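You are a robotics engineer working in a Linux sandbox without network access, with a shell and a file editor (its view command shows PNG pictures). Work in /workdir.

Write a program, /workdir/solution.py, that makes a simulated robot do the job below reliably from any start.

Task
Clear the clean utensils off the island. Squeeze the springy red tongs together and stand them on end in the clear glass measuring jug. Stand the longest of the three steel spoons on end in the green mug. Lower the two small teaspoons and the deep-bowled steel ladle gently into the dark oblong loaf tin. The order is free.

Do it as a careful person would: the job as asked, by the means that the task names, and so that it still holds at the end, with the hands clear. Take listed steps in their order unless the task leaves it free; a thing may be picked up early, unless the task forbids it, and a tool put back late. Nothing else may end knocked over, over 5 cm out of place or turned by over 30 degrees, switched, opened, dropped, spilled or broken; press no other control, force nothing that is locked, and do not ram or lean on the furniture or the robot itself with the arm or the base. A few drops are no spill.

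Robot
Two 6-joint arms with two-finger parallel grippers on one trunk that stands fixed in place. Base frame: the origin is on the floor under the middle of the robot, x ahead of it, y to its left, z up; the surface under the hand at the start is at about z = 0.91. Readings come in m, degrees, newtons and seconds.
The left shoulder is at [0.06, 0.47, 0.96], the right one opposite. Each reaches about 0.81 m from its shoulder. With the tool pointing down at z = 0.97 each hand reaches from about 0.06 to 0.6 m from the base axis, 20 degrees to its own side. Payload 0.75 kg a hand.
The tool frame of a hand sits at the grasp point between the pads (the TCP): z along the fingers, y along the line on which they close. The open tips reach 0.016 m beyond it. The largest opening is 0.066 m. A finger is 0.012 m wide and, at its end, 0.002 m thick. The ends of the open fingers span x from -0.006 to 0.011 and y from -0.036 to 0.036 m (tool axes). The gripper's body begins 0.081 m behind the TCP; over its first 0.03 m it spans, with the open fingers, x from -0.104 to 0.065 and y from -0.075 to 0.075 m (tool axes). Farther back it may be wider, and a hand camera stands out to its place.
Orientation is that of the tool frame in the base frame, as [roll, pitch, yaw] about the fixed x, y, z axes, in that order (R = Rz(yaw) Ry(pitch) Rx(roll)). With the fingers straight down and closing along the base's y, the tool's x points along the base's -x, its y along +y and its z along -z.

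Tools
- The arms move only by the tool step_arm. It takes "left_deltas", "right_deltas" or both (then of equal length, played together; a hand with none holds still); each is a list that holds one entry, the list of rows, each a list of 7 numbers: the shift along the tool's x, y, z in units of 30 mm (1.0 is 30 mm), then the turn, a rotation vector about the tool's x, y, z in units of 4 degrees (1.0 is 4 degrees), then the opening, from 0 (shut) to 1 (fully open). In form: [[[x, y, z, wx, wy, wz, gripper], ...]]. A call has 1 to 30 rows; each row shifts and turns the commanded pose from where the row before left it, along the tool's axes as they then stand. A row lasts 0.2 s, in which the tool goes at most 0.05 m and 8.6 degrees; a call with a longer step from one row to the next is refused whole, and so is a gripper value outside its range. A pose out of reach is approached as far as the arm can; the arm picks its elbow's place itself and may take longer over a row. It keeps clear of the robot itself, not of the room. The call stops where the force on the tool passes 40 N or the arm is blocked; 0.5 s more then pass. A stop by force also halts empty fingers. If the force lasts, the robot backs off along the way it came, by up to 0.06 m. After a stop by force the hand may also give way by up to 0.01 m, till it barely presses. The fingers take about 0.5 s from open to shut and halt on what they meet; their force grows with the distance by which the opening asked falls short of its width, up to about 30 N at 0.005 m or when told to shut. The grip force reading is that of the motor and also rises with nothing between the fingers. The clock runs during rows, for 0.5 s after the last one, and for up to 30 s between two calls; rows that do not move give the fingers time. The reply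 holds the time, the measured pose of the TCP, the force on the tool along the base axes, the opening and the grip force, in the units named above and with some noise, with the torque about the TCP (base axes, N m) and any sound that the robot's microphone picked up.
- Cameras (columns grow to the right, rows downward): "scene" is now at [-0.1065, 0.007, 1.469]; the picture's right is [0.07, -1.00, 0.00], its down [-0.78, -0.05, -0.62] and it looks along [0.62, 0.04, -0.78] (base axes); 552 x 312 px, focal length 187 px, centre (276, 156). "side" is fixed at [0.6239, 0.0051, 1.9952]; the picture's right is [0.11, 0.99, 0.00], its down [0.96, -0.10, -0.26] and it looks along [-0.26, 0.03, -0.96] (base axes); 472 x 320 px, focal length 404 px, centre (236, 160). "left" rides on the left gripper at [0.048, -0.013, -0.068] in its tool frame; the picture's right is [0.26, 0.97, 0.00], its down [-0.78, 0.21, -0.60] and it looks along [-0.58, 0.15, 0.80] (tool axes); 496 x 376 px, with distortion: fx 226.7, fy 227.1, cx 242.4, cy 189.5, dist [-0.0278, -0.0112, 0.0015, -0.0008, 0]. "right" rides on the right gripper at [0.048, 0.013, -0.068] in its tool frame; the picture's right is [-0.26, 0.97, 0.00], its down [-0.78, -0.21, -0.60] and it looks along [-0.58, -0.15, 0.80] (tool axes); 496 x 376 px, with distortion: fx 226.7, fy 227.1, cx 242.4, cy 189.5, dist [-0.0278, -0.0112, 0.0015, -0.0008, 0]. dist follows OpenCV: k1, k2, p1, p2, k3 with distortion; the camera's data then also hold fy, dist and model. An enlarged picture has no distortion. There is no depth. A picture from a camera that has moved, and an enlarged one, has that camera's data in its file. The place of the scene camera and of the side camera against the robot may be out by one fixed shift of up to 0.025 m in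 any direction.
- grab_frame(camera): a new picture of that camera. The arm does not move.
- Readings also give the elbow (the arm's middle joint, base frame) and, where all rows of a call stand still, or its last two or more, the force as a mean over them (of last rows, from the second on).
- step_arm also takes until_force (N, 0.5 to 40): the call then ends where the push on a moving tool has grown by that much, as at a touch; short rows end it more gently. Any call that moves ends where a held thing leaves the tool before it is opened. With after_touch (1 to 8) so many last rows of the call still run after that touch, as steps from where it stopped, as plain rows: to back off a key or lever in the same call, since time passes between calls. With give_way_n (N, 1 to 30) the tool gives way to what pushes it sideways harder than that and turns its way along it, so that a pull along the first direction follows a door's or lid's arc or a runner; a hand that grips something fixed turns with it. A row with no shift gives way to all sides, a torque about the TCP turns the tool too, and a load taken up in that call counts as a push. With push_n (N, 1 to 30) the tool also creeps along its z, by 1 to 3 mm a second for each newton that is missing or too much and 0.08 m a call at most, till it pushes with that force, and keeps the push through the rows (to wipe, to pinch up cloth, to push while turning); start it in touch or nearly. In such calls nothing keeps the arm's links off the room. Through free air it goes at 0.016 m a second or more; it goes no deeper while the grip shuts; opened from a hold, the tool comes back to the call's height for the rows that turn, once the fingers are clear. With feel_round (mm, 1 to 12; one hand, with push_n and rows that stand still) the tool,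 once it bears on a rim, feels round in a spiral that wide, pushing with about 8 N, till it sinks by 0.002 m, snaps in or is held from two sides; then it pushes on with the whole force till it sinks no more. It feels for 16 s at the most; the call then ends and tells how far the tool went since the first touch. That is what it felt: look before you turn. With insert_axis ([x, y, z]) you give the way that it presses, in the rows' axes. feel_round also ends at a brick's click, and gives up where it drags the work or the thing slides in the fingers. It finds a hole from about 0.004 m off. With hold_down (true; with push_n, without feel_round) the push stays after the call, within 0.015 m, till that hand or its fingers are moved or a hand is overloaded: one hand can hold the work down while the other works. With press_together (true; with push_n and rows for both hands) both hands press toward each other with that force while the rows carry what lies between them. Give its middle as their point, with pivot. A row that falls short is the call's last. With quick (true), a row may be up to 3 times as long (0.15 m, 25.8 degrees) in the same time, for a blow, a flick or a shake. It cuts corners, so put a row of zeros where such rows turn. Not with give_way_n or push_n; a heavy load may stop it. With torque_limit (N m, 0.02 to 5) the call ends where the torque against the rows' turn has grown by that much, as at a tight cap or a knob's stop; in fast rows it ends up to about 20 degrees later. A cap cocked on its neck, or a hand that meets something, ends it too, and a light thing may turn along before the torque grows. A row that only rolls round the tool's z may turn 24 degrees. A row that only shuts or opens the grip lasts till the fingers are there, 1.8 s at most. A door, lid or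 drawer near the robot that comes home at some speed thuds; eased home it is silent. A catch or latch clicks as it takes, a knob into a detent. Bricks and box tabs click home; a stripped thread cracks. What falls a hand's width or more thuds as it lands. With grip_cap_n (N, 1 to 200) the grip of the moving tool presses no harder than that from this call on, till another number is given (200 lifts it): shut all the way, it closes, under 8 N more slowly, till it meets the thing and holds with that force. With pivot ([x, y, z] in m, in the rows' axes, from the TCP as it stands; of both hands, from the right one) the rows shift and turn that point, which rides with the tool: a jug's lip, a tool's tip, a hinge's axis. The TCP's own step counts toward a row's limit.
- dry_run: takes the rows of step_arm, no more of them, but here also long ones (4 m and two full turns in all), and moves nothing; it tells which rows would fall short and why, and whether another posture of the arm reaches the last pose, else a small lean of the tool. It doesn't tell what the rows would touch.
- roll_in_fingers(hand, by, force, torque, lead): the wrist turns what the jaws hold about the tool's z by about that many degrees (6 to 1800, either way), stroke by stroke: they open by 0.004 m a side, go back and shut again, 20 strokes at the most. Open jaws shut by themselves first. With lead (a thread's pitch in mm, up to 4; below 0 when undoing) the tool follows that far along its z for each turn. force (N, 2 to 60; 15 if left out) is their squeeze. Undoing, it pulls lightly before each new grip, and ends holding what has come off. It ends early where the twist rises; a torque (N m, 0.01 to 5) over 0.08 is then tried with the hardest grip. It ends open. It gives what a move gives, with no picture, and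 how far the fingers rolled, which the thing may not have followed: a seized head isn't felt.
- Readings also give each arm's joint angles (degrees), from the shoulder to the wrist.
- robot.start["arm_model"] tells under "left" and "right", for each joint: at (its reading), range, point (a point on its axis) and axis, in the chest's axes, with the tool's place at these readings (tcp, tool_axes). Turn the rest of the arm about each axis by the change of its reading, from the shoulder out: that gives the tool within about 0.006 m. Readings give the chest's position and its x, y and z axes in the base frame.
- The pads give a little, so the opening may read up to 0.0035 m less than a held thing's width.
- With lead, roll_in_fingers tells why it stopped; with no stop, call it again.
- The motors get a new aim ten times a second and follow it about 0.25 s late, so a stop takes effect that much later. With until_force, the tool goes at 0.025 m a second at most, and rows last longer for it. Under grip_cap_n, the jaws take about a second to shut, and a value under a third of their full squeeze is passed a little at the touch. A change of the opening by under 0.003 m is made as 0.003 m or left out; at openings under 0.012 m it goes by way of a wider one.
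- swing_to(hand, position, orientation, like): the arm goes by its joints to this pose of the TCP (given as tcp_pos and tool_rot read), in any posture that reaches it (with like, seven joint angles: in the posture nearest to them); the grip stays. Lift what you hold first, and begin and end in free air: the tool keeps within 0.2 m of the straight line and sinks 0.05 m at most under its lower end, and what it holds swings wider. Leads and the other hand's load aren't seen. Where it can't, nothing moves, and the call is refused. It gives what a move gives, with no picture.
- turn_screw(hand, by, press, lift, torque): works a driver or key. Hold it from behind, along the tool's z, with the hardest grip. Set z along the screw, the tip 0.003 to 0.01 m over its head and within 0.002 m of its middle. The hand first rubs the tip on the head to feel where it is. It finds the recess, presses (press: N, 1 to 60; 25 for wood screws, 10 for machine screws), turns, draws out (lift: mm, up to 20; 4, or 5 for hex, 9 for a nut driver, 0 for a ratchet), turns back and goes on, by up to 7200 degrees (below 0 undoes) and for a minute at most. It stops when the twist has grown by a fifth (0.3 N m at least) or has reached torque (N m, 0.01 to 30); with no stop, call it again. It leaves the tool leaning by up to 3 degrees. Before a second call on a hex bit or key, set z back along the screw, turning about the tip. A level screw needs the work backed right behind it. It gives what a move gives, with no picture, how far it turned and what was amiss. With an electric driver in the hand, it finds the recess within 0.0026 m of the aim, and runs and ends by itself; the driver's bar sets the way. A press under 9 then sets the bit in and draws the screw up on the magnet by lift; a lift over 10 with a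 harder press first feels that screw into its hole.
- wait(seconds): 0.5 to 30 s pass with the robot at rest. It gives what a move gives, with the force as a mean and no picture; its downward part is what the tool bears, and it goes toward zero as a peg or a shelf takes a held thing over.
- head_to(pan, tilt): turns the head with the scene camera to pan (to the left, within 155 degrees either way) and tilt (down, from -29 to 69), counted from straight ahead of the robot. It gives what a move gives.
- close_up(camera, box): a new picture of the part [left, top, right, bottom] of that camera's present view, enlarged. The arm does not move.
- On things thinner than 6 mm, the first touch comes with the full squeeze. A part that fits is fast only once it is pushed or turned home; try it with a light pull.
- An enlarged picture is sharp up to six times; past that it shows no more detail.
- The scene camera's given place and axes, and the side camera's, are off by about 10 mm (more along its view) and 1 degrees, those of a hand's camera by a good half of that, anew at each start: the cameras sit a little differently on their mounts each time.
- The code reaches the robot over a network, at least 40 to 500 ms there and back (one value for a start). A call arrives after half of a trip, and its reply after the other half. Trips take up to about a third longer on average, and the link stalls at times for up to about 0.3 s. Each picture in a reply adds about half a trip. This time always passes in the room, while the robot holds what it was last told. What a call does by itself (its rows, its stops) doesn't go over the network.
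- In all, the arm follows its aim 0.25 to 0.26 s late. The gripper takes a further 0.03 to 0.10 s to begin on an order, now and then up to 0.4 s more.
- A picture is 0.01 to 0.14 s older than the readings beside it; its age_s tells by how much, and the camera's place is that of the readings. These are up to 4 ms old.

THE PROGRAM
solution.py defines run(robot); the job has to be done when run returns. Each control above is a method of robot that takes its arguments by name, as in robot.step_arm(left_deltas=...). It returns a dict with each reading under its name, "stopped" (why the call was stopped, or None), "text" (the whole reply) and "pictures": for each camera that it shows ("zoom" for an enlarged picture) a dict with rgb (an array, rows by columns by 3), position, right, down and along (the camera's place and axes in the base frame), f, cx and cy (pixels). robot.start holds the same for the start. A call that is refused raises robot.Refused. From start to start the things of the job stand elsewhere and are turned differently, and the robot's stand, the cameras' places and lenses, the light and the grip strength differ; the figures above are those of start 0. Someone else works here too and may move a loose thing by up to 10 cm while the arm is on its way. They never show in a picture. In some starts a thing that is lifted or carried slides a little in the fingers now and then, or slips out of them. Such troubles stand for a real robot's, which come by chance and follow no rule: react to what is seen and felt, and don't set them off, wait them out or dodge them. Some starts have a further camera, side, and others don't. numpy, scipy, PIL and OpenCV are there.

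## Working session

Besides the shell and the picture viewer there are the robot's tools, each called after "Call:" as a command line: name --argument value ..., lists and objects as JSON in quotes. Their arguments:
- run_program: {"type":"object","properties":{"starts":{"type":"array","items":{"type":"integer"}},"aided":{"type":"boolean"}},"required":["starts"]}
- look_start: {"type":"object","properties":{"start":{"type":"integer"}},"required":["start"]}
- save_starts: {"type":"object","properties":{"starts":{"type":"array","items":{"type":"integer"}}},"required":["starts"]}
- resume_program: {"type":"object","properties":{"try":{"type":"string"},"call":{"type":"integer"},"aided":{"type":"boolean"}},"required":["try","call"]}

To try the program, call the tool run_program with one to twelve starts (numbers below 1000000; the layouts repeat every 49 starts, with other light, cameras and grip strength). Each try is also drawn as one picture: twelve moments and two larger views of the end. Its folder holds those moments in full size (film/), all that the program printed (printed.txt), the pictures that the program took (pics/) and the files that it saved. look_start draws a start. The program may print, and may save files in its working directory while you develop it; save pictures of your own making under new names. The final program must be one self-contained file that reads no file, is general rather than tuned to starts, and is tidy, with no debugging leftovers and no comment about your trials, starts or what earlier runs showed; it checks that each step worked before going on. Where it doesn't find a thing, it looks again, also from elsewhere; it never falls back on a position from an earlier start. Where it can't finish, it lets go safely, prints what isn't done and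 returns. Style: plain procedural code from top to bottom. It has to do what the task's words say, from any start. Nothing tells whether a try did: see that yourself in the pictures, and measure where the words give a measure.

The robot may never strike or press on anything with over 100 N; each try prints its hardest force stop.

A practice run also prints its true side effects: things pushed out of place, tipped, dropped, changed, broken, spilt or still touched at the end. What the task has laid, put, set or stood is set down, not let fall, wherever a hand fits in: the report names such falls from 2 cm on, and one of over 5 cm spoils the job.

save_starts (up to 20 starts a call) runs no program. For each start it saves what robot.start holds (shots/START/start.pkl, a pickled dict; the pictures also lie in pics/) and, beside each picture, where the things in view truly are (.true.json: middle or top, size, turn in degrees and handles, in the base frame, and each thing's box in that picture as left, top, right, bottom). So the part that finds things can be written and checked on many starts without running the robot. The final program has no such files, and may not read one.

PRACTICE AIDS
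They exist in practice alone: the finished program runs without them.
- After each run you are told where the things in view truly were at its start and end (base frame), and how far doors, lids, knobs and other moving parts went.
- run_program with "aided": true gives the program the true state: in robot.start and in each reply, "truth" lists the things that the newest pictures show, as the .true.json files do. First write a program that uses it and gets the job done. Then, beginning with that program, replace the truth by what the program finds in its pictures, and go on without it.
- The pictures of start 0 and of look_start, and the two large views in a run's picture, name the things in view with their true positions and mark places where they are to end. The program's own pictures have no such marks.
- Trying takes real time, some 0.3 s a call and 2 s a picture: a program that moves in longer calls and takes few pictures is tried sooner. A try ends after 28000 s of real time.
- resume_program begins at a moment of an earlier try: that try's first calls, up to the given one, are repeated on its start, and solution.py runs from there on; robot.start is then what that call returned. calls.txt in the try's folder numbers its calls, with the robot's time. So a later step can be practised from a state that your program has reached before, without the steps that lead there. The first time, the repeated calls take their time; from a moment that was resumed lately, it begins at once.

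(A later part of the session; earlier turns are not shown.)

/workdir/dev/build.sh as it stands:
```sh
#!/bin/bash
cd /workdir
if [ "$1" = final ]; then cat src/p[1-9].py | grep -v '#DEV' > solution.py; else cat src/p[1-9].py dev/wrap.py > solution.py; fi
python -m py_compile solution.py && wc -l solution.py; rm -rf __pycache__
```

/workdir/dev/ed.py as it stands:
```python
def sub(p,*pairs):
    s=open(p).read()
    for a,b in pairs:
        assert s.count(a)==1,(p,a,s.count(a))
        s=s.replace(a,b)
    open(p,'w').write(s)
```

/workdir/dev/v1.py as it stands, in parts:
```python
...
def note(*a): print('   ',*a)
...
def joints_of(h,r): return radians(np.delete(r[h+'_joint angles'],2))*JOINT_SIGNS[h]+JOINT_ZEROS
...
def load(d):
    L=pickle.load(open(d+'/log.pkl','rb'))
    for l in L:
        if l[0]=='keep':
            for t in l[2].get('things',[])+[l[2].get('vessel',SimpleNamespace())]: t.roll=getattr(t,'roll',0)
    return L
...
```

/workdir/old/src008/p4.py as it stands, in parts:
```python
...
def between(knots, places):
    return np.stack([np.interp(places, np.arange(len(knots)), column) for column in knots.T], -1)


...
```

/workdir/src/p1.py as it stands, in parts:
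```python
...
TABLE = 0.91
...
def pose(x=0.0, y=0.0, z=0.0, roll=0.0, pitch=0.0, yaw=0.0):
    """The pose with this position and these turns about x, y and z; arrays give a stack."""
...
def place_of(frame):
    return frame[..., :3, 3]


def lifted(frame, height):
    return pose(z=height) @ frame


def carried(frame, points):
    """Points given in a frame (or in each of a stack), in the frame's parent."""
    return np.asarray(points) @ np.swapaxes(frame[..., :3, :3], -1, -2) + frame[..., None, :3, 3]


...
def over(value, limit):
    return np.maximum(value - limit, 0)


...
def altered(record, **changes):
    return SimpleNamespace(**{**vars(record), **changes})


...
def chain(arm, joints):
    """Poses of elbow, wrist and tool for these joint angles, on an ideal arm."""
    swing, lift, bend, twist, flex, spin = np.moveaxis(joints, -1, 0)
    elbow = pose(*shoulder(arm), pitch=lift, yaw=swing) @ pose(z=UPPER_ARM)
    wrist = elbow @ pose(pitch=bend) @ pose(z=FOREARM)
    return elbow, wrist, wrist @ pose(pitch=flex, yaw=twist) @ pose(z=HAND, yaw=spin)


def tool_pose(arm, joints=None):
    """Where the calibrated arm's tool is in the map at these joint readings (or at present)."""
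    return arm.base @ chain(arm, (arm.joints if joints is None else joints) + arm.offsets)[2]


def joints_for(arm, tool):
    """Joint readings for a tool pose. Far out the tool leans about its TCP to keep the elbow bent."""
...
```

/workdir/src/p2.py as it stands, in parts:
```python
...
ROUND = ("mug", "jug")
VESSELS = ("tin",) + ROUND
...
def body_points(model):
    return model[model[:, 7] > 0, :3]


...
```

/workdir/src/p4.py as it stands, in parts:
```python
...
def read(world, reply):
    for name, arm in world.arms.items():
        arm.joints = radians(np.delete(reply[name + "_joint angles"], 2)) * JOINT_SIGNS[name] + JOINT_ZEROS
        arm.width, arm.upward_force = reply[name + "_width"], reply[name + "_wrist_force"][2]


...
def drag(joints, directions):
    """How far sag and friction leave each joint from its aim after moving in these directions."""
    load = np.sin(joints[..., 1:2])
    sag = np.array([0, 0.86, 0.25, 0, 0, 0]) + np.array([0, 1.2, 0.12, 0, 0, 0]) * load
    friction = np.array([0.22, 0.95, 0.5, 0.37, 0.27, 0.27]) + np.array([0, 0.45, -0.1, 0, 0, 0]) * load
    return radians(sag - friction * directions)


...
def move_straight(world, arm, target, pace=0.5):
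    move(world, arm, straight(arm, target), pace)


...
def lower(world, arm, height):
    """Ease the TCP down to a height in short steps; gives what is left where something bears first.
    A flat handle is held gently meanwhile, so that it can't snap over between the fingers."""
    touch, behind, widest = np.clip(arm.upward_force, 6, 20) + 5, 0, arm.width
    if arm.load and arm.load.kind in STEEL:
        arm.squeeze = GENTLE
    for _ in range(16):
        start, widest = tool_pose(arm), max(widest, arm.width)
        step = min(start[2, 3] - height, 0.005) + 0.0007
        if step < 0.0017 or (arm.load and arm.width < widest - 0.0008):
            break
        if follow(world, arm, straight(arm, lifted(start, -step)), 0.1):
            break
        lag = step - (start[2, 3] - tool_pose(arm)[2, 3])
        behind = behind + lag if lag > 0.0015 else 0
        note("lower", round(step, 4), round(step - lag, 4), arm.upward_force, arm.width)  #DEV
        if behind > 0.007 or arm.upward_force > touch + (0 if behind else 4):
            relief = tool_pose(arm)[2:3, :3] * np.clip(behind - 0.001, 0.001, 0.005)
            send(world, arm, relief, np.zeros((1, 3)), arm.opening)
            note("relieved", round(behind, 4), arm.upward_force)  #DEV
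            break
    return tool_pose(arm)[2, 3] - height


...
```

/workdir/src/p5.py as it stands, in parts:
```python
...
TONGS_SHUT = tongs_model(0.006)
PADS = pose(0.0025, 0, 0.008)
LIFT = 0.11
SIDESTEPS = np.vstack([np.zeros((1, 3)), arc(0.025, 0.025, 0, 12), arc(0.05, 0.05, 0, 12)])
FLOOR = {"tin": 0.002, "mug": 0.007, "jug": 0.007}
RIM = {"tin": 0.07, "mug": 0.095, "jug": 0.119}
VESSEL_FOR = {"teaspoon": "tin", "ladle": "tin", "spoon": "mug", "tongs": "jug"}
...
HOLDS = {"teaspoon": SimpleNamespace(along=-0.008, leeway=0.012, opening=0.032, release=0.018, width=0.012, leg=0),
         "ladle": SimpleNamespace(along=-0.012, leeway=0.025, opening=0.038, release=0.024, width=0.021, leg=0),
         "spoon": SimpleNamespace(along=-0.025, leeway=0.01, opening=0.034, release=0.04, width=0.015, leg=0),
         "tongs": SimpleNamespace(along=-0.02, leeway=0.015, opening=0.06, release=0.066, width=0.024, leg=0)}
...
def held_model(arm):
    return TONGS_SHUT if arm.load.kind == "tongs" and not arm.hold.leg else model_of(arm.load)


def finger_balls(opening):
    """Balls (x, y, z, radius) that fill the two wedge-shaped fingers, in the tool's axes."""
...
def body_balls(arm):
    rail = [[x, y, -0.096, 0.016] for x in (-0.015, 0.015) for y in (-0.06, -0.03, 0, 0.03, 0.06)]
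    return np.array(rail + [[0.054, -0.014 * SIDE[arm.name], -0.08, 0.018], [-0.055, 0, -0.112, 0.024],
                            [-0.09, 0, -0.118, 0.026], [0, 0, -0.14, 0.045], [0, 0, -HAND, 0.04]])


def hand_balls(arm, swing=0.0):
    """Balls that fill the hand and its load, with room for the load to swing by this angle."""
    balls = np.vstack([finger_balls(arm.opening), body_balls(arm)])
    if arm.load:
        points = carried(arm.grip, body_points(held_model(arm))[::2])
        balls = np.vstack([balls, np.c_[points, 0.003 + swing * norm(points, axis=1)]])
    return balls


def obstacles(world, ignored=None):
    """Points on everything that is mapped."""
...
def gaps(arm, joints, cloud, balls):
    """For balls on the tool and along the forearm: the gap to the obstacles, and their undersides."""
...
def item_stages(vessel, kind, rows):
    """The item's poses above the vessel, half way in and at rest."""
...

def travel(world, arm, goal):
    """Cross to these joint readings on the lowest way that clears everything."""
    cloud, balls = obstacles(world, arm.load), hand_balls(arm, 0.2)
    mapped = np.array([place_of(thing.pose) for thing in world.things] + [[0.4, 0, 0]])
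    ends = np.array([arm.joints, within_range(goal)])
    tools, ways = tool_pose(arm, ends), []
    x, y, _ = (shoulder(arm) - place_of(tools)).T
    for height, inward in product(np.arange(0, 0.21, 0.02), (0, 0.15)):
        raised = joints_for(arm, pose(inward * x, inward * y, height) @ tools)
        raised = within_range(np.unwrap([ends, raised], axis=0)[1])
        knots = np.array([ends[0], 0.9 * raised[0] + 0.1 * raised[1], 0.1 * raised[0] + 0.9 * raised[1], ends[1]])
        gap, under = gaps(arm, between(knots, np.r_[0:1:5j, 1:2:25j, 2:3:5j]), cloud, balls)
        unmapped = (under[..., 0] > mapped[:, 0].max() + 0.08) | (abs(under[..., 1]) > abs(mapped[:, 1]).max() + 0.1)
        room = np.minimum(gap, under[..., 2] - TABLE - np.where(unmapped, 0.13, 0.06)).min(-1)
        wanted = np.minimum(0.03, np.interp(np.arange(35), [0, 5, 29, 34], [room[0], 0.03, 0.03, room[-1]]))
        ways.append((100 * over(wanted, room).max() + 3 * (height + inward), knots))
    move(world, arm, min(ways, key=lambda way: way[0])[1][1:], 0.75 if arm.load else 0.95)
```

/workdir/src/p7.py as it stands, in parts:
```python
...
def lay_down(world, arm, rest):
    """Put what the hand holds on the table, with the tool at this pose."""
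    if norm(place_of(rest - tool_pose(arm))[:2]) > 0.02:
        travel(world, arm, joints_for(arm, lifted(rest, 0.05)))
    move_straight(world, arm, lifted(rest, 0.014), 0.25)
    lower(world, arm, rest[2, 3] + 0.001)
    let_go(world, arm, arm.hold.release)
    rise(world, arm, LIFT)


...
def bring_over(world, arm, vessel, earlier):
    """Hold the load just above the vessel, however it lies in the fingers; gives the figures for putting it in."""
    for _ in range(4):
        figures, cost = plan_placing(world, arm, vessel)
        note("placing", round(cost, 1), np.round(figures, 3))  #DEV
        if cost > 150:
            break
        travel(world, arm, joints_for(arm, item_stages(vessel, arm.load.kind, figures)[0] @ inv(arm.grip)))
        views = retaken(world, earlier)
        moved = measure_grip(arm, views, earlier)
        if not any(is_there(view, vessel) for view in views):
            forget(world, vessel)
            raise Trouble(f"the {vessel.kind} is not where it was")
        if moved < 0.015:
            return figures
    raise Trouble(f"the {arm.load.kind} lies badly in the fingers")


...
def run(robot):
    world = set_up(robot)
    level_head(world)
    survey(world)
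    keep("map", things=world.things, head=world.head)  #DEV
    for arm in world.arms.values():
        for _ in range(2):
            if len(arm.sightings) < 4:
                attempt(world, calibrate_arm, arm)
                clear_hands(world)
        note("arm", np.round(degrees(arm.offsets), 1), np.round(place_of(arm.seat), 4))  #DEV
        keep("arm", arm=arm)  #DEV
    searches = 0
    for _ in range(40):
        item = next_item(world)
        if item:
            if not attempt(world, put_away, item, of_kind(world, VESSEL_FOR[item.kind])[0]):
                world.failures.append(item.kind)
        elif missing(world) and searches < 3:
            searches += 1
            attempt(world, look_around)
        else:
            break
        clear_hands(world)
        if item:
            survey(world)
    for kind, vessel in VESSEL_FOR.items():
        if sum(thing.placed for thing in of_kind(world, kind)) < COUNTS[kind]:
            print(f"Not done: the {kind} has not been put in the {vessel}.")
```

View /workdir/dev/m.png

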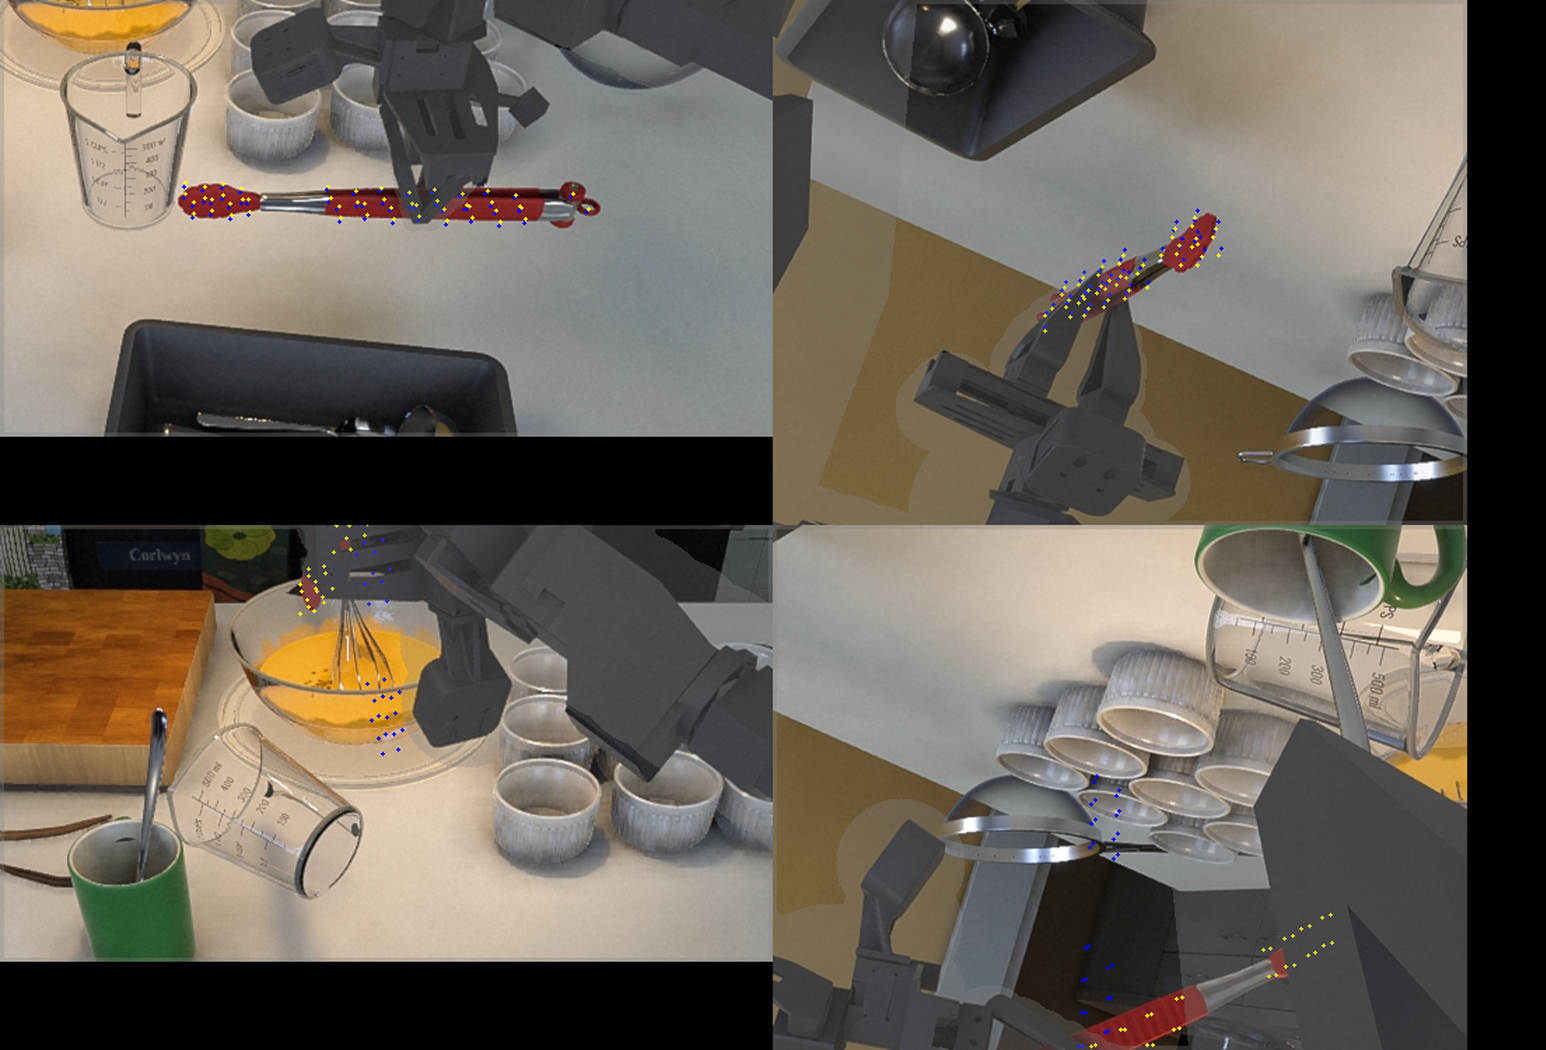

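```bash
cd /workdir && export OMP_NUM_THREADS=1; cat > dev/c60.py <<'E'
exec(open('dev/v1.py').read())
np.set_printoptions(precision=3,suppress=True,linewidth=200)
L=load('runs/012_start60'); C=[l for l in L if l[0]!='keep']
H=[l[2] for l in L if l[0]=='keep' and l[1]=='held']; h=H[8]
A={l[2]['arm'].name:l[2]['arm'] for l in L if l[0]=='keep' and l[1]=='arm'}; arm=A['right']
M=[l[2]['things'] for l in L if l[0]=='keep' and l[1]=='map'][0]
jug=[t for t in M if t.kind=='jug'][0]; print('jug',place_of(jug.pose),degrees(np.arctan2(jug.pose[1,0],jug.pose[0,0])))
n,kw,r=C[222]; rows=np.array(kw['right_deltas'][0]); prev=C[219][2]
j=joints_of('right',prev); print('start',degrees(j),'end',degrees(joints_of('right',r)))
T=chain(arm,j-drag(j,np.zeros(6)))[2]
ideal=altered(arm,base=np.eye(4),offsets=np.zeros(6))
w=SimpleNamespace(things=[jug]); cloud=obstacles(w)
for i,row in enumerate(rows):
    S=np.eye(4); S[:3,3]=row[:3]*0.03; S[:3,:3]=Rotation.from_rotvec(radians(row[3:6]*4)).as_matrix(); T=T@S
    q=joints_for(ideal,T); q=q+drag(q,np.zeros(6)); t=tool_pose(arm,q)
    P=carried(t@h['fit'],body_points(TONGS_SHUT)); tip=carried(t@h['fit'],[[0.138,0,0.015]])[0]
    print(i,degrees(q).round(0),place_of(t),'tip',tip,'gap %.3f'%cloud.query(P)[0].min())
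print(r['text'][:600])
E
python dev/c60.py
```

```text
jug [ 0.587 -0.011  0.91 ] -7.630955994543707
start [ 37.2   28.01  60.79  -2.1   91.1  -53.6 ] end [  46.5    47.11   29.09  -44.2    28.2  -137.5 ]
0 [ 38.  31.  58.  -3.  92. -55.] [ 0.436 -0.201  1.031] tip [ 0.437 -0.04   1.023] gap 0.084
1 [ 38.  32.  52.  -4.  94. -57.] [ 0.446 -0.195  1.051] tip [ 0.441 -0.034  1.044] gap 0.082
2 [ 38.  34.  44.  -6.  97. -62.] [ 0.46  -0.187  1.082] tip [ 0.445 -0.027  1.076] gap 0.088
3 [ 38.  36.  38.  -7.  98. -66.] [ 0.473 -0.181  1.1  ] tip [ 0.447 -0.021  1.094] gap 0.095
4 [ 39.  36.  37.  -9.  93. -70.] [ 0.49  -0.171  1.102] tip [ 0.452 -0.014  1.095] gap 0.090
5 [ 39.  37.  36. -10.  89. -74.] [ 0.505 -0.163  1.104] tip [ 0.455 -0.01   1.094] gap 0.086
6 [ 39.  38.  35. -12.  85. -78.] [ 0.519 -0.154  1.108] tip [ 0.458 -0.006  1.093] gap 0.082
7 [ 40.  39.  34. -13.  82. -82.] [ 0.532 -0.146  1.112] tip [ 0.462 -0.002  1.091] gap 0.078
8 [ 40.  39.  34. -15.  77. -86.] [ 0.545 -0.138  1.118] tip [0.466 0.    1.089] gap 0.075
9 [ 40.  39.  34. -17.  73. -89.] [ 0.556 -0.129  1.124] tip [0.47  0.002 1.086] gap 0.070
10 [ 41.  40.  34. -18.  68. -93.] [ 0.567 -0.12   1.131] tip [0.475 0.003 1.083] gap 0.065
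11 [ 41.  40.  34. -20.  64. -96.] [ 0.577 -0.112  1.138] tip [0.481 0.004 1.08 ] gap 0.059
12 [  41.   40.   34.  -21.   59. -100.] [ 0.586 -0.103  1.146] tip [0.488 0.005 1.077] gap 0.053
13 [  41.   41.   34.  -23.   55. -103.] [ 0.594 -0.094  1.155] tip [0.496 0.005 1.074] gap 0.048
14 [  42.   41.   34.  -25.   51. -106.] [ 0.601 -0.085  1.164] tip [0.505 0.005 1.072] gap 0.043
15 [  42.   42.   34.  -27.   46. -110.] [ 0.607 -0.076  1.173] tip [0.514 0.005 1.07 ] gap 0.039
16 [  42.   42.   34.  -29.   42. -113.] [ 0.612 -0.067  1.183] tip [0.525 0.005 1.068] gap 0.038
17 [  42.   42.   34.  -31.   37. -115.] [ 0.616 -0.058  1.193] tip [0.536 0.005 1.068] gap 0.042
18 [  42.   43.   34.  -34.   33. -117.] [ 0.619 -0.049  1.203] tip [0.549 0.006 1.068] gap 0.044
19 [  42.   43.   34.  -37.   28. -119.] [ 0.621 -0.04   1.213] tip [0.562 0.006 1.07 ] gap 0.050
20 [  43.   46.   29.  -36.   29. -125.] [ 0.622 -0.031  1.222] tip [0.569 0.005 1.074] gap 0.057
21 [  44.   49.   23.  -34.   31. -133.] [ 0.621 -0.023  1.232] tip [0.575 0.003 1.079] gap 0.063
22 [  44.   49.   22.  -36.   28. -136.] [ 0.62  -0.014  1.236] tip [0.585 0.002 1.08 ] gap 0.066
23 [  45.   47.   27.  -41.   28. -136.] [ 0.608 -0.011  1.235] tip [ 0.579 -0.009  1.076] gap 0.063
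24 [  46.   47.   30.  -44.   28. -136.] [ 0.605 -0.005  1.217] tip [ 0.578 -0.013  1.059] gap 0.049
25 [  47.   47.   31.  -46.   28. -136.] [ 0.604 -0.001  1.209] tip [ 0.577 -0.016  1.05 ] gap 0.043
time_s: 342.9
left_tcp_pos: [0.2879, 0.4322, 1.2282]
left_tool_rot: [-169.3, 42.0, 110.1]
left_wrist_force: [3.7, 2.4, 0.8]
left_wrist_torque: [0.05, 0.09, 0.02]
left_width: 0.0658
left_grip_force: 0.0
left_joint angles: [-24.3, -18.8, 0.0, 87.1, 47.3, 119.1, -77.0]
left_elbow: [0.0241, 0.4539, 1.2629]
right_tcp_pos: [0.5906, -0.0057, 1.217]
right_tool_rot: [176.4, -83.2, 30.8]
right_wrist_force: [18.1, 21.2, 4.9]
right_wrist_torque: [-0.06, 0.38, -0.22]
right_width: 0.0118
right_grip_force: 24.0
right_joint angles: [46.5, 35.8, 0.0, 40.4, -44.2, 28.2, -137.5]
right_elbow: [0.2139, -0.3081, 1.
```

```bash
cd /workdir && for k in tongs spoon ladle teaspoon; do echo "== $k"; for f in runs/0{08,09,10,11,12}*/notes.txt; do awk -v k=$k -v f=$f '$2=="plan"&&$3==k{p=$0} $2=="held"&&$3==k{s=$0; gsub(/.*\[/,"",s); gsub(/\]/,"",s); n=split(s,a," "); if (a[4]>9||a[4]<-9||a[1]>9||a[1]<-9) print f, "|", p, "|", $0}' $f; done | cut -c1-190; grep -h "held $k" runs/0{08,09,10,11,12}*/notes.txt | wc -l; done
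```

```text
== tongs
runs/010_start43/notes.txt | 262 plan tongs 14.6 6.4 ('right', 0, (-0.004), array([ 8.,  9., -1.])) | 279 held tongs 0 0.0108 1.25 1.03 [-10.  -3.  -1.  -0.]
runs/012_start60/notes.txt | 205 plan tongs 2.9 0.4 ('right', 1, (-0.024), array([ 4., -2., -1.])) | 225 held tongs 0 0.0118 0.52 0.29 [-6.  1. -0. 57. -0.]
36
== spoon
runs/011_start67/notes.txt | 181 plan spoon 1.4 0.4 ('left', 0, (-0.028), array([-6.,  2., -1.])) | 202 held spoon 0 0.0012 0.79 0.15 [ -0.   3.  -0. -56.]
runs/011_start67/notes.txt | 181 plan spoon 1.4 0.4 ('left', 0, (-0.028), array([-6.,  2., -1.])) | 205 held spoon 0 0.0011 0.89 0.79 [10.  4. -2.  0.]
39
== ladle
runs/011_start54/notes.txt | 145 plan ladle 0.3 0.0 ('right', 0, (-0.012), array([0., 0., 0.])) | 163 held ladle 0 0.0119 1.09 0.94 [10. -1.  1.  2.]
runs/011_start70/notes.txt | 123 plan ladle 0.3 0.0 ('right', 1, (-0.012), array([0., 0., 0.])) | 141 held ladle 0 0.0122 1.24 0.89 [-10.   2.   0.  -2.]
runs/012_start57/notes.txt | 118 plan ladle 0.3 0.0 ('right', 1, (-0.012), array([0., 0., 0.])) | 136 held ladle 0 0.0122 1.19 1.0 [-11.   0.  -1.   1.   0.]
42
== teaspoon
runs/009_start0/notes.txt | 85 plan teaspoon 2.5 0.6 ('right', 0, (-0.008), array([-11.,  -3.,  -1.])) | 107 held teaspoon 0 0.0052 1.12 0.94 [-2. -3.  7. 11.]
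runs/010_start0/notes.txt | 85 plan teaspoon 2.5 0.6 ('right', 0, (-0.009), array([-12.,  -1.,   0.])) | 106 held teaspoon 0 0.0056 1.13 1.06 [-0. -1.  9. 11.]
runs/012_start53/notes.txt | 127 plan teaspoon 7.6 5.6 ('left', 0, (-0.01), array([-11., -10.,  -0.])) | 151 held teaspoon -1.45 0.0022 0.7 0.45 [ 4. -2.  3. 26.  0.]
runs/012_start57/notes.txt | 48 plan teaspoon 1.8 0.1 ('left', 0, (-0.007), array([5., 0., 0.])) | 69 held teaspoon 0 0.0056 0.85 0.68 [10. -2.  2.  2.  0.]
80
```

```bash
cd /workdir && export OMP_NUM_THREADS=1; cat dev/ed.py; cat >> dev/c60.py <<'E'
print('with the swing measured afterwards')
T=chain(arm,j-drag(j,np.zeros(6)))[2]
for i,row in enumerate(rows):
    S=np.eye(4); S[:3,3]=row[:3]*0.03; S[:3,:3]=Rotation.from_rotvec(radians(row[3:6]*4)).as_matrix(); T=T@S
    q=joints_for(ideal,T); q=q+drag(q,np.zeros(6)); t=tool_pose(arm,q); g=H[9]['fit']
    P=carried(t@g,body_points(TONGS_SHUT)); tip=carried(t@g,[[0.138,0,0.015]])[0]
    print(i,place_of(t),'tip',tip,'gap %.3f'%cloud.query(P)[0].min())
E
python dev/c60.py | tail -27
```

```text
def sub(p,*pairs):
    s=open(p).read()
    for a,b in pairs:
        assert s.count(a)==1,(p,a,s.count(a))
        s=s.replace(a,b)
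    open(p,'w').write(s)
with the swing measured afterwards
0 [ 0.436 -0.201  1.031] tip [ 0.438 -0.119  0.89 ] gap 0.137
1 [ 0.446 -0.195  1.051] tip [ 0.45  -0.111  0.91 ] gap 0.120
2 [ 0.46  -0.187  1.082] tip [ 0.467 -0.102  0.942] gap 0.097
3 [ 0.473 -0.181  1.1  ] tip [ 0.482 -0.093  0.962] gap 0.077
4 [ 0.49  -0.171  1.102] tip [ 0.503 -0.081  0.966] gap 0.054
5 [ 0.505 -0.163  1.104] tip [ 0.52  -0.072  0.969] gap 0.036
6 [ 0.519 -0.154  1.108] tip [ 0.537 -0.063  0.973] gap 0.018
7 [ 0.532 -0.146  1.112] tip [ 0.553 -0.055  0.978] gap 0.003
8 [ 0.545 -0.138  1.118] tip [ 0.569 -0.046  0.984] gap 0.002
9 [ 0.556 -0.129  1.124] tip [ 0.585 -0.038  0.991] gap 0.005
10 [ 0.567 -0.12   1.131] tip [ 0.6   -0.03   0.999] gap 0.005
11 [ 0.577 -0.112  1.138] tip [ 0.614 -0.022  1.007] gap 0.009
12 [ 0.586 -0.103  1.146] tip [ 0.628 -0.014  1.016] gap 0.007
13 [ 0.594 -0.094  1.155] tip [ 0.642 -0.007  1.025] gap 0.005
14 [ 0.601 -0.085  1.164] tip [0.655 0.001 1.036] gap 0.009
15 [ 0.607 -0.076  1.173] tip [0.667 0.009 1.047] gap 0.027
16 [ 0.612 -0.067  1.183] tip [0.679 0.017 1.059] gap 0.044
17 [ 0.616 -0.058  1.193] tip [0.689 0.025 1.072] gap 0.062
18 [ 0.619 -0.049  1.203] tip [0.699 0.033 1.086] gap 0.080
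19 [ 0.621 -0.04   1.213] tip [0.709 0.041 1.101] gap 0.098
20 [ 0.622 -0.031  1.222] tip [0.714 0.045 1.111] gap 0.110
21 [ 0.621 -0.023  1.232] tip [0.717 0.048 1.119] gap 0.120
22 [ 0.62  -0.014  1.236] tip [0.722 0.055 1.128] gap 0.131
23 [ 0.608 -0.011  1.235] tip [0.714 0.048 1.125] gap 0.122
24 [ 0.605 -0.005  1.217] tip [0.712 0.047 1.105] gap 0.106
25 [ 0.604 -0.001  1.209] tip [0.711 0.046 1.095] gap 0.098
```

```bash
cd /workdir && export OMP_NUM_THREADS=1; cp -r src old/src012; python - <<'E'
exec(open('dev/ed.py').read())
sub('src/p5.py',
('''def hand_balls(arm, swing=0.0):
    """Balls that fill the hand and its load, with room for the load to swing by this angle."""
    balls = np.vstack([finger_balls(arm.opening), body_balls(arm)])
    if arm.load:
        points = carried(arm.grip, body_points(held_model(arm))[::2])
        balls = np.vstack([balls, np.c_[points, 0.003 + swing * norm(points, axis=1)]])
    return balls
''','''def hand_balls(arm, play=0.0, swings=(0,)):
    """Balls that fill the hand, and its load at each of these swings about the pads, give or take an angle."""
    balls = np.vstack([finger_balls(arm.opening), body_balls(arm)])
    if arm.load:
        grips = PADS @ pose(pitch=swings) @ inv(PADS) @ arm.grip
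        points = np.vstack(carried(grips, body_points(held_model(arm))[::2]))
        balls = np.vstack([balls, np.c_[points, 0.003 + play * norm(points, axis=1)]])
    return balls
'''),
('''def travel(world, arm, goal):
    """Cross to these joint readings on the lowest way that clears everything."""
    cloud, balls = obstacles(world, arm.load), hand_balls(arm, 0.2)
''','''def travel(world, arm, goal, swings=(0,)):
    """Cross to these joint readings on the lowest way that clears everything, even if the load swings."""
    cloud, balls = obstacles(world, arm.load), hand_balls(arm, 0.2, swings)
'''),
('''    for height, inward in product(np.arange(0, 0.21, 0.02), (0, 0.15)):
        raised = joints_for(arm, pose(inward * x, inward * y, height) @ tools)
''','''    for *heights, inward in product(DETOURS, DETOURS, (0, 0.15)):
        raised = joints_for(arm, pose(inward * x, inward * y, heights) @ tools)
'''),
('''        ways.append((100 * over(wanted, room).max() + 3 * (height + inward), knots))
''','''        ways.append((100 * over(wanted, room).max() + 3 * (np.mean(heights) + inward), knots, heights, inward, over(wanted, room).max()))  #DEV
        continue  #DEV
        ways.append((100 * over(wanted, room).max() + 3 * (np.mean(heights) + inward), knots))
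    note("way", arm.load and arm.load.kind, *[np.round(value, 3) for value in min(ways, key=lambda way: way[0])[2:]])  #DEV
'''),
('''LIFT = 0.11
''','''LIFT = 0.11
DETOURS = (0, 0.025, 0.05, 0.08, 0.12, 0.16, 0.21)
SWINGS = np.linspace(-1.2, 1.2, 7)
'''))
sub('src/p7.py',
('''        travel(world, arm, joints_for(arm, item_stages(vessel, arm.load.kind, figures)[0] @ inv(arm.grip)))
''','''        above = item_stages(vessel, arm.load.kind, figures)[0] @ inv(arm.grip)
        travel(world, arm, joints_for(arm, above), SWINGS if vessel.kind in ROUND else (0,))
'''),
('''    if norm(place_of(rest - tool_pose(arm))[:2]) > 0.02:
        travel(world, arm, joints_for(arm, lifted(rest, 0.05)))
    move_straight(world, arm, lifted(rest, 0.014), 0.25)
''','''    droop = over(TABLE, carried(rest @ arm.grip, body_points(held_model(arm)))[:, 2].min())
    if norm(place_of(rest - tool_pose(arm))[:2]) > 0.02:
        travel(world, arm, joints_for(arm, lifted(rest, droop + 0.05)))
    move_straight(world, arm, lifted(rest, droop + 0.014), 0.25)
'''))
sub('src/p4.py',("    for _ in range(16):\n","    for _ in range(40):\n"))
E
cat > dev/c60b.py <<'E'
exec(open('dev/v1.py').read())
np.set_printoptions(precision=3,suppress=True,linewidth=200)
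for d in sys.argv[1:]:
  L=load(d); A={l[2]['arm'].name:l[2]['arm'] for l in L if l[0]=='keep' and l[1]=='arm'}
  M=[l[2]['things'] for l in L if l[0]=='keep' and l[1]=='map'][0]
  G=[l[2] for l in L if l[0]=='keep' and l[1]=='grip']; H=[l[2] for l in L if l[0]=='keep' and l[1]=='held']
  for kind in ('spoon','tongs'):
    hs=[h for h in H if h['kind']==kind]
    if len(hs)<2: continue
    arm=A[[g for g in G if g['kind']==kind][-1]['arm']]
    item=[t for t in M if t.kind==kind][0]; item.roll=hs[-2]['roll']
    w=SimpleNamespace(things=[t for t in M if t.kind in VESSELS+(kind,'tongs')]); arm.load=item; arm.hold=HOLDS[kind]; arm.grip=hs[-2]['fit']; arm.opening=0
    arm.joints=joints_for(arm,hs[-2]['tool']); goal=joints_for(arm,hs[-1]['tool'])
    def move(w,a,k,p):
        K=np.vstack([arm.joints,k]); J=between(K,np.linspace(0,3,31)); t=tool_pose(arm,J)
        print('      z',t[[0,10,15,20,30],2,3],'min gap by swing',[round(float(gaps(arm,J,obstacles(w,item),hand_balls(arm,0,(s,)))[0].min()),3) for s in (-1,-.5,0,.5,1)])
    print(d,kind); t0=time.time()
    travel(w,arm,goal); travel(w,arm,goal,SWINGS); print('      %.1fs'%(time.time()-t0))
E
python dev/c60b.py runs/012* runs/010_start{0,15,41,20}
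```

```text
runs/012_start53 spoon
    way spoon [0.05 0.08] 0 0.0
      z [1.036 1.085 1.124 1.204 1.144] min gap by swing [0.01, 0.016, 0.032, 0.035, 0.035]
    way spoon [0.16 0.05] 0 0.0
      z [1.036 1.192 1.19  1.194 1.144] min gap by swing [0.035, 0.016, 0.032, 0.035, 0.035]
      0.8s
runs/012_start53 tongs
    way tongs [0.16 0.05] 0 0.0
      z [1.04  1.199 1.214 1.243 1.2  ] min gap by swing [0.035, 0.035, 0.035, 0.031, 0.029]
    way tongs [0.21 0.05] 0 0.0
      z [1.04  1.248 1.247 1.25  1.2  ] min gap by swing [0.035, 0.035, 0.035, 0.031, 0.035]
      0.6s
runs/012_start57 spoon
    way spoon [0.   0.08] 0 0.0
      z [1.037 1.048 1.111 1.197 1.141] min gap by swing [0.009, 0.034, 0.035, 0.017, -0.001]
    way spoon [0.16 0.05] 0 0.0
      z [1.037 1.191 1.181 1.189 1.141] min gap by swing [0.035, 0.035, 0.035, 0.017, 0.03]
      0.7s
runs/012_start57 tongs
    way tongs [0.05 0.08] 0 0.0
      z [1.043 1.094 1.156 1.261 1.204] min gap by swing [0.035, 0.035, 0.035, 0.028, 0.003]
    way tongs [0.16 0.05] 0 0.0
      z [1.043 1.202 1.218 1.248 1.204] min gap by swing [0.035, 0.035, 0.035, 0.035, 0.035]
      0.5s
runs/012_start58 spoon
    way spoon [0.   0.08] 0 0.0
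      z [1.036 1.043 1.105 1.198 1.141] min gap by swing [0.001, 0.017, 0.03, 0.035, 0.035]
    way spoon [0.16 0.08] 0 0.0
      z [1.036 1.186 1.184 1.215 1.141] min gap by swing [0.035, 0.017, 0.03, 0.035, 0.035]
      0.8s
runs/012_start58 tongs
    way tongs [0.05 0.08] 0 0.0
      z [1.039 1.096 1.178 1.274 1.207] min gap by swing [0.035, 0.035, 0.035, 0.021, 0.003]
    way tongs [0.16 0.05] 0 0.0
      z [1.039 1.201 1.225 1.254 1.207] min gap by swing [0.035, 0.035, 0.035, 0.035, 0.02]
      0.7s
runs/012_start60 spoon
    way spoon [0.025 0.05 ] 0 0.0
      z [1.039 1.068 1.105 1.171 1.14 ] min gap by swing [0.01, 0.035, 0.032, 0.013, 0.001]
    way spoon [0.16 0.05] 0 0.0
      z [1.039 1.193 1.183 1.188 1.14 ] min gap by swing [0.035, 0.035, 0.032, 0.013, 0.035]
      0.8s
runs/012_start60 tongs
    way tongs [0.08 0.08] 0 0.0
      z [1.04  1.12  1.171 1.271 1.215] min gap by swing [0.035, 0.035, 0.035, 0.02, 0.003]
    way tongs [0.21  0.025] 0 0.0
      z [1.04  1.247 1.244 1.243 1.215] min gap by swing [0.035, 0.035, 0.035, 0.035, 0.035]
      0.8s
runs/012_start67 spoon
    way spoon [0.025 0.08 ] 0 0.0
      z [1.039 1.069 1.117 1.201 1.146] min gap by swing [0.028, 0.016, 0.034, 0.035, 0.035]
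    way spoon [0.12 0.12] 0 0.0
      z [1.039 1.158 1.184 1.246 1.146] min gap by swing [0.035, 0.016, 0.034, 0.035, 0.035]
      0.7s
runs/012_start67 tongs
    way tongs [0.05 0.08] 0 0.0
      z [1.038 1.089 1.152 1.273 1.223] min gap by swing [0.035, 0.035, 0.035, 0.016, 0.003]
    way tongs [0.21  0.025] 0 0.0
      z [1.038 1.246 1.246 1.249 1.223] min gap by swing [0.035, 0.035, 0.035, 0.035, 0.035]
      0.5s
runs/010_start0 spoon
    way spoon [0.025 0.05 ] 0 0.0
      z [1.039 1.066 1.118 1.188 1.149] min gap by swing [0.03, 0.021, 0.032, 0.035, 0.035]
    way spoon [0.08 0.05] 0 0.0
      z [1.039 1.12  1.156 1.196 1.149] min gap by swing [0.035, 0.021, 0.032, 0.035, 0.035]
      0.5s
runs/010_start0 tongs
    way tongs [0.08 0.08] 0 0.0
      z [1.042 1.126 1.172 1.258 1.202] min gap by swing [0.035, 0.035, 0.035, 0.01, 0.001]
    way tongs [0.21 0.05] 0 0.0
      z [1.042 1.247 1.24  1.25  1.202] min gap by swing [0.035, 0.035, 0.035, 0.03, 0.035]
      0.7s
runs/010_start15 spoon
    way spoon [0.025 0.05 ] 0 0.0
      z [1.047 1.079 1.136 1.187 1.14 ] min gap by swing [0.016, 0.019, 0.03, 0.035, 0.035]
    way spoon [0.08 0.08] 0 0.0
      z [1.047 1.142 1.255 1.249 1.14 ] min gap by swing [0.035, 0.019, 0.03, 0.035, 0.035]
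      0.8s
runs/010_start15 tongs
    way tongs [0.08 0.08] 0 0.0
      z [1.045 1.133 1.223 1.289 1.203] min gap by swing [0.014, 0.032, 0.035, 0.035, 0.035]
    way tongs [0.16  0.025] 0 0.0
      z [1.045 1.204 1.215 1.228 1.203] min gap by swing [0.018, 0.035, 0.035, 0.035, 0.035]
      0.8s
runs/010_start41 spoon
    way spoon [0.   0.08] 0 0.0
      z [1.04  1.048 1.106 1.192 1.136] min gap by swing [0.035, 0.035, 0.032, 0.017, 0.019]
    way spoon [0.12 0.12] 0 0.0
      z [1.04  1.157 1.179 1.239 1.136] min gap by swing [0.035, 0.035, 0.032, 0.017, 0.035]
      0.7s
runs/010_start41 tongs
    way tongs [0.08 0.12] 0 0.0
      z [1.045 1.143 1.297 1.346 1.197] min gap by swing [0.035, 0.035, 0.035, 0.032, 0.035]
    way tongs [0.12 0.12] 0 0.0
      z [1.045 1.181 1.319 1.349 1.197] min gap by swing [0.035, 0.035, 0.035, 0.032, 0.035]
      0.7s
runs/010_start20 spoon
    way spoon [0.025 0.08 ] 0 0.0
      z [1.036 1.065 1.123 1.211 1.153] min gap by swing [0.01, 0.023, 0.035, 0.035, 0.035]
    way spoon [0.16 0.05] 0 0.0
      z [1.036 1.192 1.195 1.203 1.153] min gap by swing [0.035, 0.023, 0.035, 0.035, 0.035]
      0.5s
runs/010_start20 tongs
    way tongs [0.16 0.05] 0 0.0
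      z [1.037 1.196 1.209 1.24  1.198] min gap by swing [0.018, 0.028, 0.035, 0.033, 0.026]
    way tongs [0.21 0.05] 0 0.0
      z [1.037 1.244 1.24  1.247 1.198] min gap by swing [0.016, 0.026, 0.035, 0.033, 0.035]
      0.5s
```

```bash
cd /workdir && dev/build.sh && rm -rf runs/008* runs/011_start{53,57,63,66,73,58,60} && df -h /workdir | tail -1
```

```text
1471 solution.py
/dev/vda        252G  6.0G   76G   8% /
```

Call:
run_program --starts '[60,63,66,73,55,56]' --aided true

```text
start 60: the program ran to its end; ended at 402 s after 254 calls; force stops 0; side effects: none; picture: runs/013_start60/film.png
truly, at the start (base frame, m): tongs middle [0.405, -0.185, 0.925], turned 90.0 degrees; measuring jug top [0.569, -0.015, 0.917], turned 177.0 degrees; spoon middle [0.39, 0.13, 0.919], turned -90.0 degrees; mug top [0.518, 0.164, 0.917], turned 13.0 degrees; teaspoon middle [0.393, 0.307, 0.917], turned 89.0 degrees; loaf tin middle [0.287, -0.129, 0.945], turned 82.0 degrees; teaspoon middle [0.259, 0.185, 0.917], turned 92.0 degrees; sauce ladle middle [0.508, -0.299, 0.94], turned -86.0 degrees; mug middle [0.535, 0.168, 0.957], turned 13.0 degrees; measuring jug middle [0.592, -0.016, 0.969], turned 177.0 degrees; split vanilla pod middle [0.605, 0.229, 0.912], turned -98.0 degrees
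truly, at the end (base frame, m): tongs middle [0.597, -0.021, 1.053], turned -173.0 degrees; measuring jug top [0.569, -0.015, 0.917], turned 177.0 degrees; spoon middle [0.545, 0.155, 0.993], turned 172.0 degrees; mug top [0.518, 0.164, 0.917], turned 13.0 degrees; teaspoon middle [0.266, -0.124, 0.921], turned -87.0 degrees; loaf tin middle [0.289, -0.131, 0.945], turned 82.0 degrees; teaspoon middle [0.319, -0.129, 0.921], turned -96.0 degrees; sauce ladle middle [0.298, -0.13, 0.944], turned -95.0 degrees; sugar bowl middle [0.545, 0.45, 0.946], turned -90.0 degrees; torch gas knob middle [0.525, 0.695, 1.058], turned to 0.0 degrees (shut 0.0, open 90.0); baked custard middle [0.56, 0.565, 0.934], turned -60.0 degrees; kitchen torch middle [0.534, 0.669, 0.98], turned -70.0 degrees; mug middle [0.535, 0.168, 0.957], turned 13.0 degrees
truly, parts that move: torch gas knob turns from 0 (shut) to 90 (open) degrees: 0 at the start, 0 to 0 on the way, 0 at the end; torch igniter slides from 0 (shut) to 5 (open) mm: -0 at the start, -0 to -0 on the way, -0 at the end; kitchen timer dial turns from 0 (shut) to 355 (open) degrees: 0 at the start, 0 to 0 on the way, 0 at the end
Setback: the teaspoon is not where it was.

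start 63: the program ran to its end; ended at 459 s after 240 calls; force stops 0; side effects: none; picture: runs/013_start63/film.png
truly, at the start (base frame, m): tongs middle [0.405, -0.235, 0.925], turned 90.0 degrees; measuring jug top [0.515, -0.097, 0.917], turned 95.0 degrees; spoon middle [0.438, 0.199, 0.919], turned 68.0 degrees; mug top [0.658, 0.066, 0.917], turned -97.0 degrees; teaspoon middle [0.531, 0.25, 0.917], turned 98.0 degrees; loaf tin middle [0.3, -0.13, 0.945], turned -90.0 degrees; teaspoon middle [0.312, 0.128, 0.917], turned -108.0 degrees; sauce ladle middle [0.531, -0.366, 0.94], turned -84.0 degrees; measuring jug middle [0.517, -0.12, 0.969], turned 95.0 degrees; split vanilla pod middle [0.605, 0.179, 0.912], turned -98.0 degrees; ramekin middle [0.668, -0.197, 0.934], turned 12.0 degrees; mug middle [0.656, 0.048, 0.957], turned -97.0 degrees
truly, at the end (base frame, m): tongs middle [0.559, -0.094, 1.049], turned -163.0 degrees; measuring jug top [0.515, -0.097, 0.917], turned 95.0 degrees; spoon middle [0.675, 0.036, 0.999], turned 124.0 degrees; mug top [0.658, 0.066, 0.917], turned -97.0 degrees; teaspoon middle [0.326, -0.119, 0.921], turned -90.0 degrees; loaf tin middle [0.302, -0.131, 0.945], turned -90.0 degrees; teaspoon middle [0.279, -0.12, 0.921], turned -93.0 degrees; sauce ladle middle [0.304, -0.126, 0.944], turned -89.0 degrees; torch gas knob middle [0.525, 0.645, 1.058], turned to 0.0 degrees (shut 0.0, open 90.0); sugar bowl middle [0.545, 0.4, 0.946], turned -90.0 degrees; torch igniter middle [0.514, 0.675, 1.03], slid to -0.0 (shut 0.0, open 0.005); kitchen torch middle [0.534, 0.619, 0.98], turned -70.0 degrees; baked custard middle [0.56, 0.515, 0.934], turned -60.0 degrees
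truly, parts that move: torch gas knob turns from 0 (shut) to 90 (open) degrees: 0 at the start, 0 to 0 on the way, 0 at the end; torch igniter slides from 0 (shut) to 5 (open) mm: -0 at the start, -0 to -0 on the way, -0 at the end; kitchen timer dial turns from 0 (shut) to 355 (open) degrees: 0 at the start, 0 to 0 on the way, 0 at the end
Setback: the teaspoon is not where it was.

start 66: the program ran to its end; ended at 426 s after 250 calls; force stops 0; side effects: none; picture: runs/013_start66/film.png
truly, at the start (base frame, m): tongs middle [0.487, -0.235, 0.925], turned -100.0 degrees; measuring jug top [0.56, 0.037, 0.917], turned 104.0 degrees; spoon middle [0.44, 0.18, 0.919], turned -90.0 degrees; mug top [0.686, 0.183, 0.917], turned 78.0 degrees; teaspoon middle [0.496, 0.355, 0.917], turned -144.0 degrees; loaf tin middle [0.341, -0.065, 0.945], turned -94.0 degrees; teaspoon middle [0.346, 0.319, 0.917], turned -52.0 degrees; sauce ladle middle [0.58, -0.23, 0.94], turned 90.0 degrees; measuring jug middle [0.565, 0.015, 0.969], turned 104.0 degrees; mug middle [0.69, 0.201, 0.957], turned 78.0 degrees; split vanilla pod middle [0.655, 0.279, 0.912], turned -98.0 degrees
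truly, at the end (base frame, m): tongs middle [0.536, 0.001, 1.051], turned 42.0 degrees; measuring jug top [0.56, 0.037, 0.917], turned 104.0 degrees; spoon middle [0.712, 0.179, 0.993], turned 174.0 degrees; mug top [0.686, 0.183, 0.917], turned 78.0 degrees; teaspoon middle [0.318, -0.066, 0.921], turned -91.0 degrees; loaf tin middle [0.344, -0.064, 0.945], turned -94.0 degrees; teaspoon middle [0.365, -0.064, 0.921], turned -95.0 degrees; sauce ladle middle [0.343, -0.066, 0.944], turned 84.0 degrees; sugar bowl middle [0.595, 0.5, 0.946], turned -90.0 degrees
truly, parts that move: kitchen timer dial turns from 0 (shut) to 355 (open) degrees: 0 at the start, 0 to 0 on the way, 0 at the end; torch gas knob turns from 0 (shut) to 90 (open) degrees: 0 at the start, 0 to 0 on the way, 0 at the end
Setback: the teaspoon is not where it was.

start 73: the program ran to its end; ended at 400 s after 247 calls; force stops 0; side effects: none; picture: runs/013_start73/film.png
truly, at the start (base frame, m): tongs middle [0.459, -0.179, 0.925], turned -88.0 degrees; measuring jug top [0.63, -0.03, 0.917], turned -90.0 degrees; spoon middle [0.44, 0.18, 0.919], turned -90.0 degrees; mug top [0.575, 0.176, 0.917], turned 174.0 degrees; teaspoon middle [0.532, 0.327, 0.917], turned -91.0 degrees; loaf tin middle [0.35, -0.03, 0.945], turned -90.0 degrees; teaspoon middle [0.33, 0.275, 0.917], turned 117.0 degrees; sauce ladle middle [0.565, -0.225, 0.94], turned -96.0 degrees; mug middle [0.557, 0.178, 0.957], turned 174.0 degrees
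truly, at the end (base frame, m): tongs middle [0.643, -0.026, 1.054], turned -118.0 degrees; measuring jug top [0.63, -0.03, 0.917], turned -90.0 degrees; spoon middle [0.601, 0.172, 0.992], turned 169.0 degrees; mug top [0.575, 0.176, 0.917], turned 174.0 degrees; teaspoon middle [0.375, -0.027, 0.921], turned -86.0 degrees; loaf tin middle [0.351, -0.031, 0.945], turned -90.0 degrees; teaspoon middle [0.327, -0.028, 0.921], turned 85.0 degrees; sauce ladle middle [0.35, -0.027, 0.944], turned -89.0 degrees; sugar bowl middle [0.595, 0.5, 0.946], turned -90.0 degrees
truly, parts that move: kitchen timer dial turns from 0 (shut) to 355 (open) degrees: 0 at the start, 0 to 0 on the way, 0 at the end

start 55: the program ran to its end; ended at 399 s after 236 calls; force stops 0; side effects: none; picture: runs/013_start55/film.png
truly, at the start (base frame, m): tongs middle [0.423, -0.353, 0.925], turned 92.0 degrees; measuring jug top [0.599, -0.115, 0.917], turned -170.0 degrees; spoon middle [0.39, 0.03, 0.919], turned -90.0 degrees; mug top [0.489, 0.051, 0.917], turned -95.0 degrees; teaspoon middle [0.484, 0.175, 0.917], turned 12.0 degrees; loaf tin middle [0.283, -0.176, 0.945], turned 93.0 degrees; teaspoon middle [0.335, 0.093, 0.917], turned -93.0 degrees; sauce ladle middle [0.525, -0.411, 0.94], turned 79.0 degrees; torch gas knob middle [0.525, 0.595, 1.058], turned to 0.0 degrees (shut 0.0, open 90.0); torch igniter middle [0.514, 0.624, 1.03], slid to -0.0 (shut 0.0, open 0.005); kitchen torch middle [0.535, 0.569, 0.98], turned -70.0 degrees; baked custard middle [0.56, 0.465, 0.934], turned -60.0 degrees; sugar bowl middle [0.545, 0.35, 0.946], turned -90.0 degrees; mug middle [0.488, 0.033, 0.957], turned -95.0 degrees; measuring jug middle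 [0.622, -0.111, 0.969], turned -170.0 degrees; kitchen timer dial middle [0.665, 0.43, 0.958], turned to 0.0 degrees (shut 0.0, open 355.0)
truly, at the end (base frame, m): tongs middle [0.643, -0.119, 1.049], turned -170.0 degrees; measuring jug top [0.599, -0.115, 0.917], turned -170.0 degrees; spoon middle [0.511, 0.034, 0.993], turned 154.0 degrees; mug top [0.489, 0.051, 0.917], turned -95.0 degrees; teaspoon middle [0.26, -0.163, 0.921], turned -94.0 degrees; loaf tin middle [0.283, -0.176, 0.945], turned 93.0 degrees; teaspoon middle [0.308, -0.174, 0.921], turned -85.0 degrees; sauce ladle middle [0.296, -0.178, 0.942], turned 92.0 degrees; torch gas knob middle [0.525, 0.595, 1.058], turned to 0.0 degrees (shut 0.0, open 90.0); kitchen torch middle [0.535, 0.569, 0.98], turned -70.0 degrees; sugar bowl middle [0.545, 0.35, 0.946], turned -90.0 degrees; baked custard middle [0.56, 0.465, 0.934], turned -60.0 degrees
truly, parts that move: torch gas knob turns from 0 (shut) to 90 (open) degrees: 0 at the start, 0 to 0 on the way, 0 at the end; torch igniter slides from 0 (shut) to 5 (open) mm: -0 at the start, -0 to -0 on the way, -0 at the end; kitchen timer dial turns from 0 (shut) to 355 (open) degrees: 0 at the start, 0 to 0 on the way, 0 at the end

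start 56: the program ran to its end; ended at 410 s after 254 calls; force stops 0; side effects: none; picture: runs/013_start56/film.png
truly, at the start (base frame, m): tongs middle [0.544, -0.191, 0.925], turned 82.0 degrees; measuring jug top [0.68, -0.08, 0.917], turned -90.0 degrees; spoon middle [0.512, 0.105, 0.919], turned -77.0 degrees; mug top [0.669, 0.146, 0.917], turned -72.0 degrees; teaspoon middle [0.597, 0.288, 0.917], turned -134.0 degrees; loaf tin middle [0.389, -0.111, 0.945], turned 89.0 degrees; teaspoon middle [0.391, 0.161, 0.917], turned -75.0 degrees; sauce ladle middle [0.63, -0.28, 0.94], turned 90.0 degrees
truly, at the end (base frame, m): tongs middle [0.693, -0.096, 1.053], turned 149.0 degrees; measuring jug top [0.68, -0.08, 0.917], turned -90.0 degrees; spoon middle [0.695, 0.14, 0.992], turned 166.0 degrees; mug top [0.669, 0.146, 0.917], turned -72.0 degrees; teaspoon middle [0.37, -0.097, 0.921], turned 94.0 degrees; loaf tin middle [0.384, -0.111, 0.945], turned 91.0 degrees; teaspoon middle [0.416, -0.091, 0.921], turned -96.0 degrees; sauce ladle middle [0.394, -0.117, 0.944], turned 90.0 degrees
truly, parts that move: torch gas knob turns from 0 (shut) to 90 (open) degrees: 0 at the start, 0 to 0 on the way, 0 at the end; kitchen timer dial turns from 0 (shut) to 355 (open) degrees: 0 at the start, 0 to 0 on the way, 0 at the end
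Setback: the teaspoon is not where it was.
```

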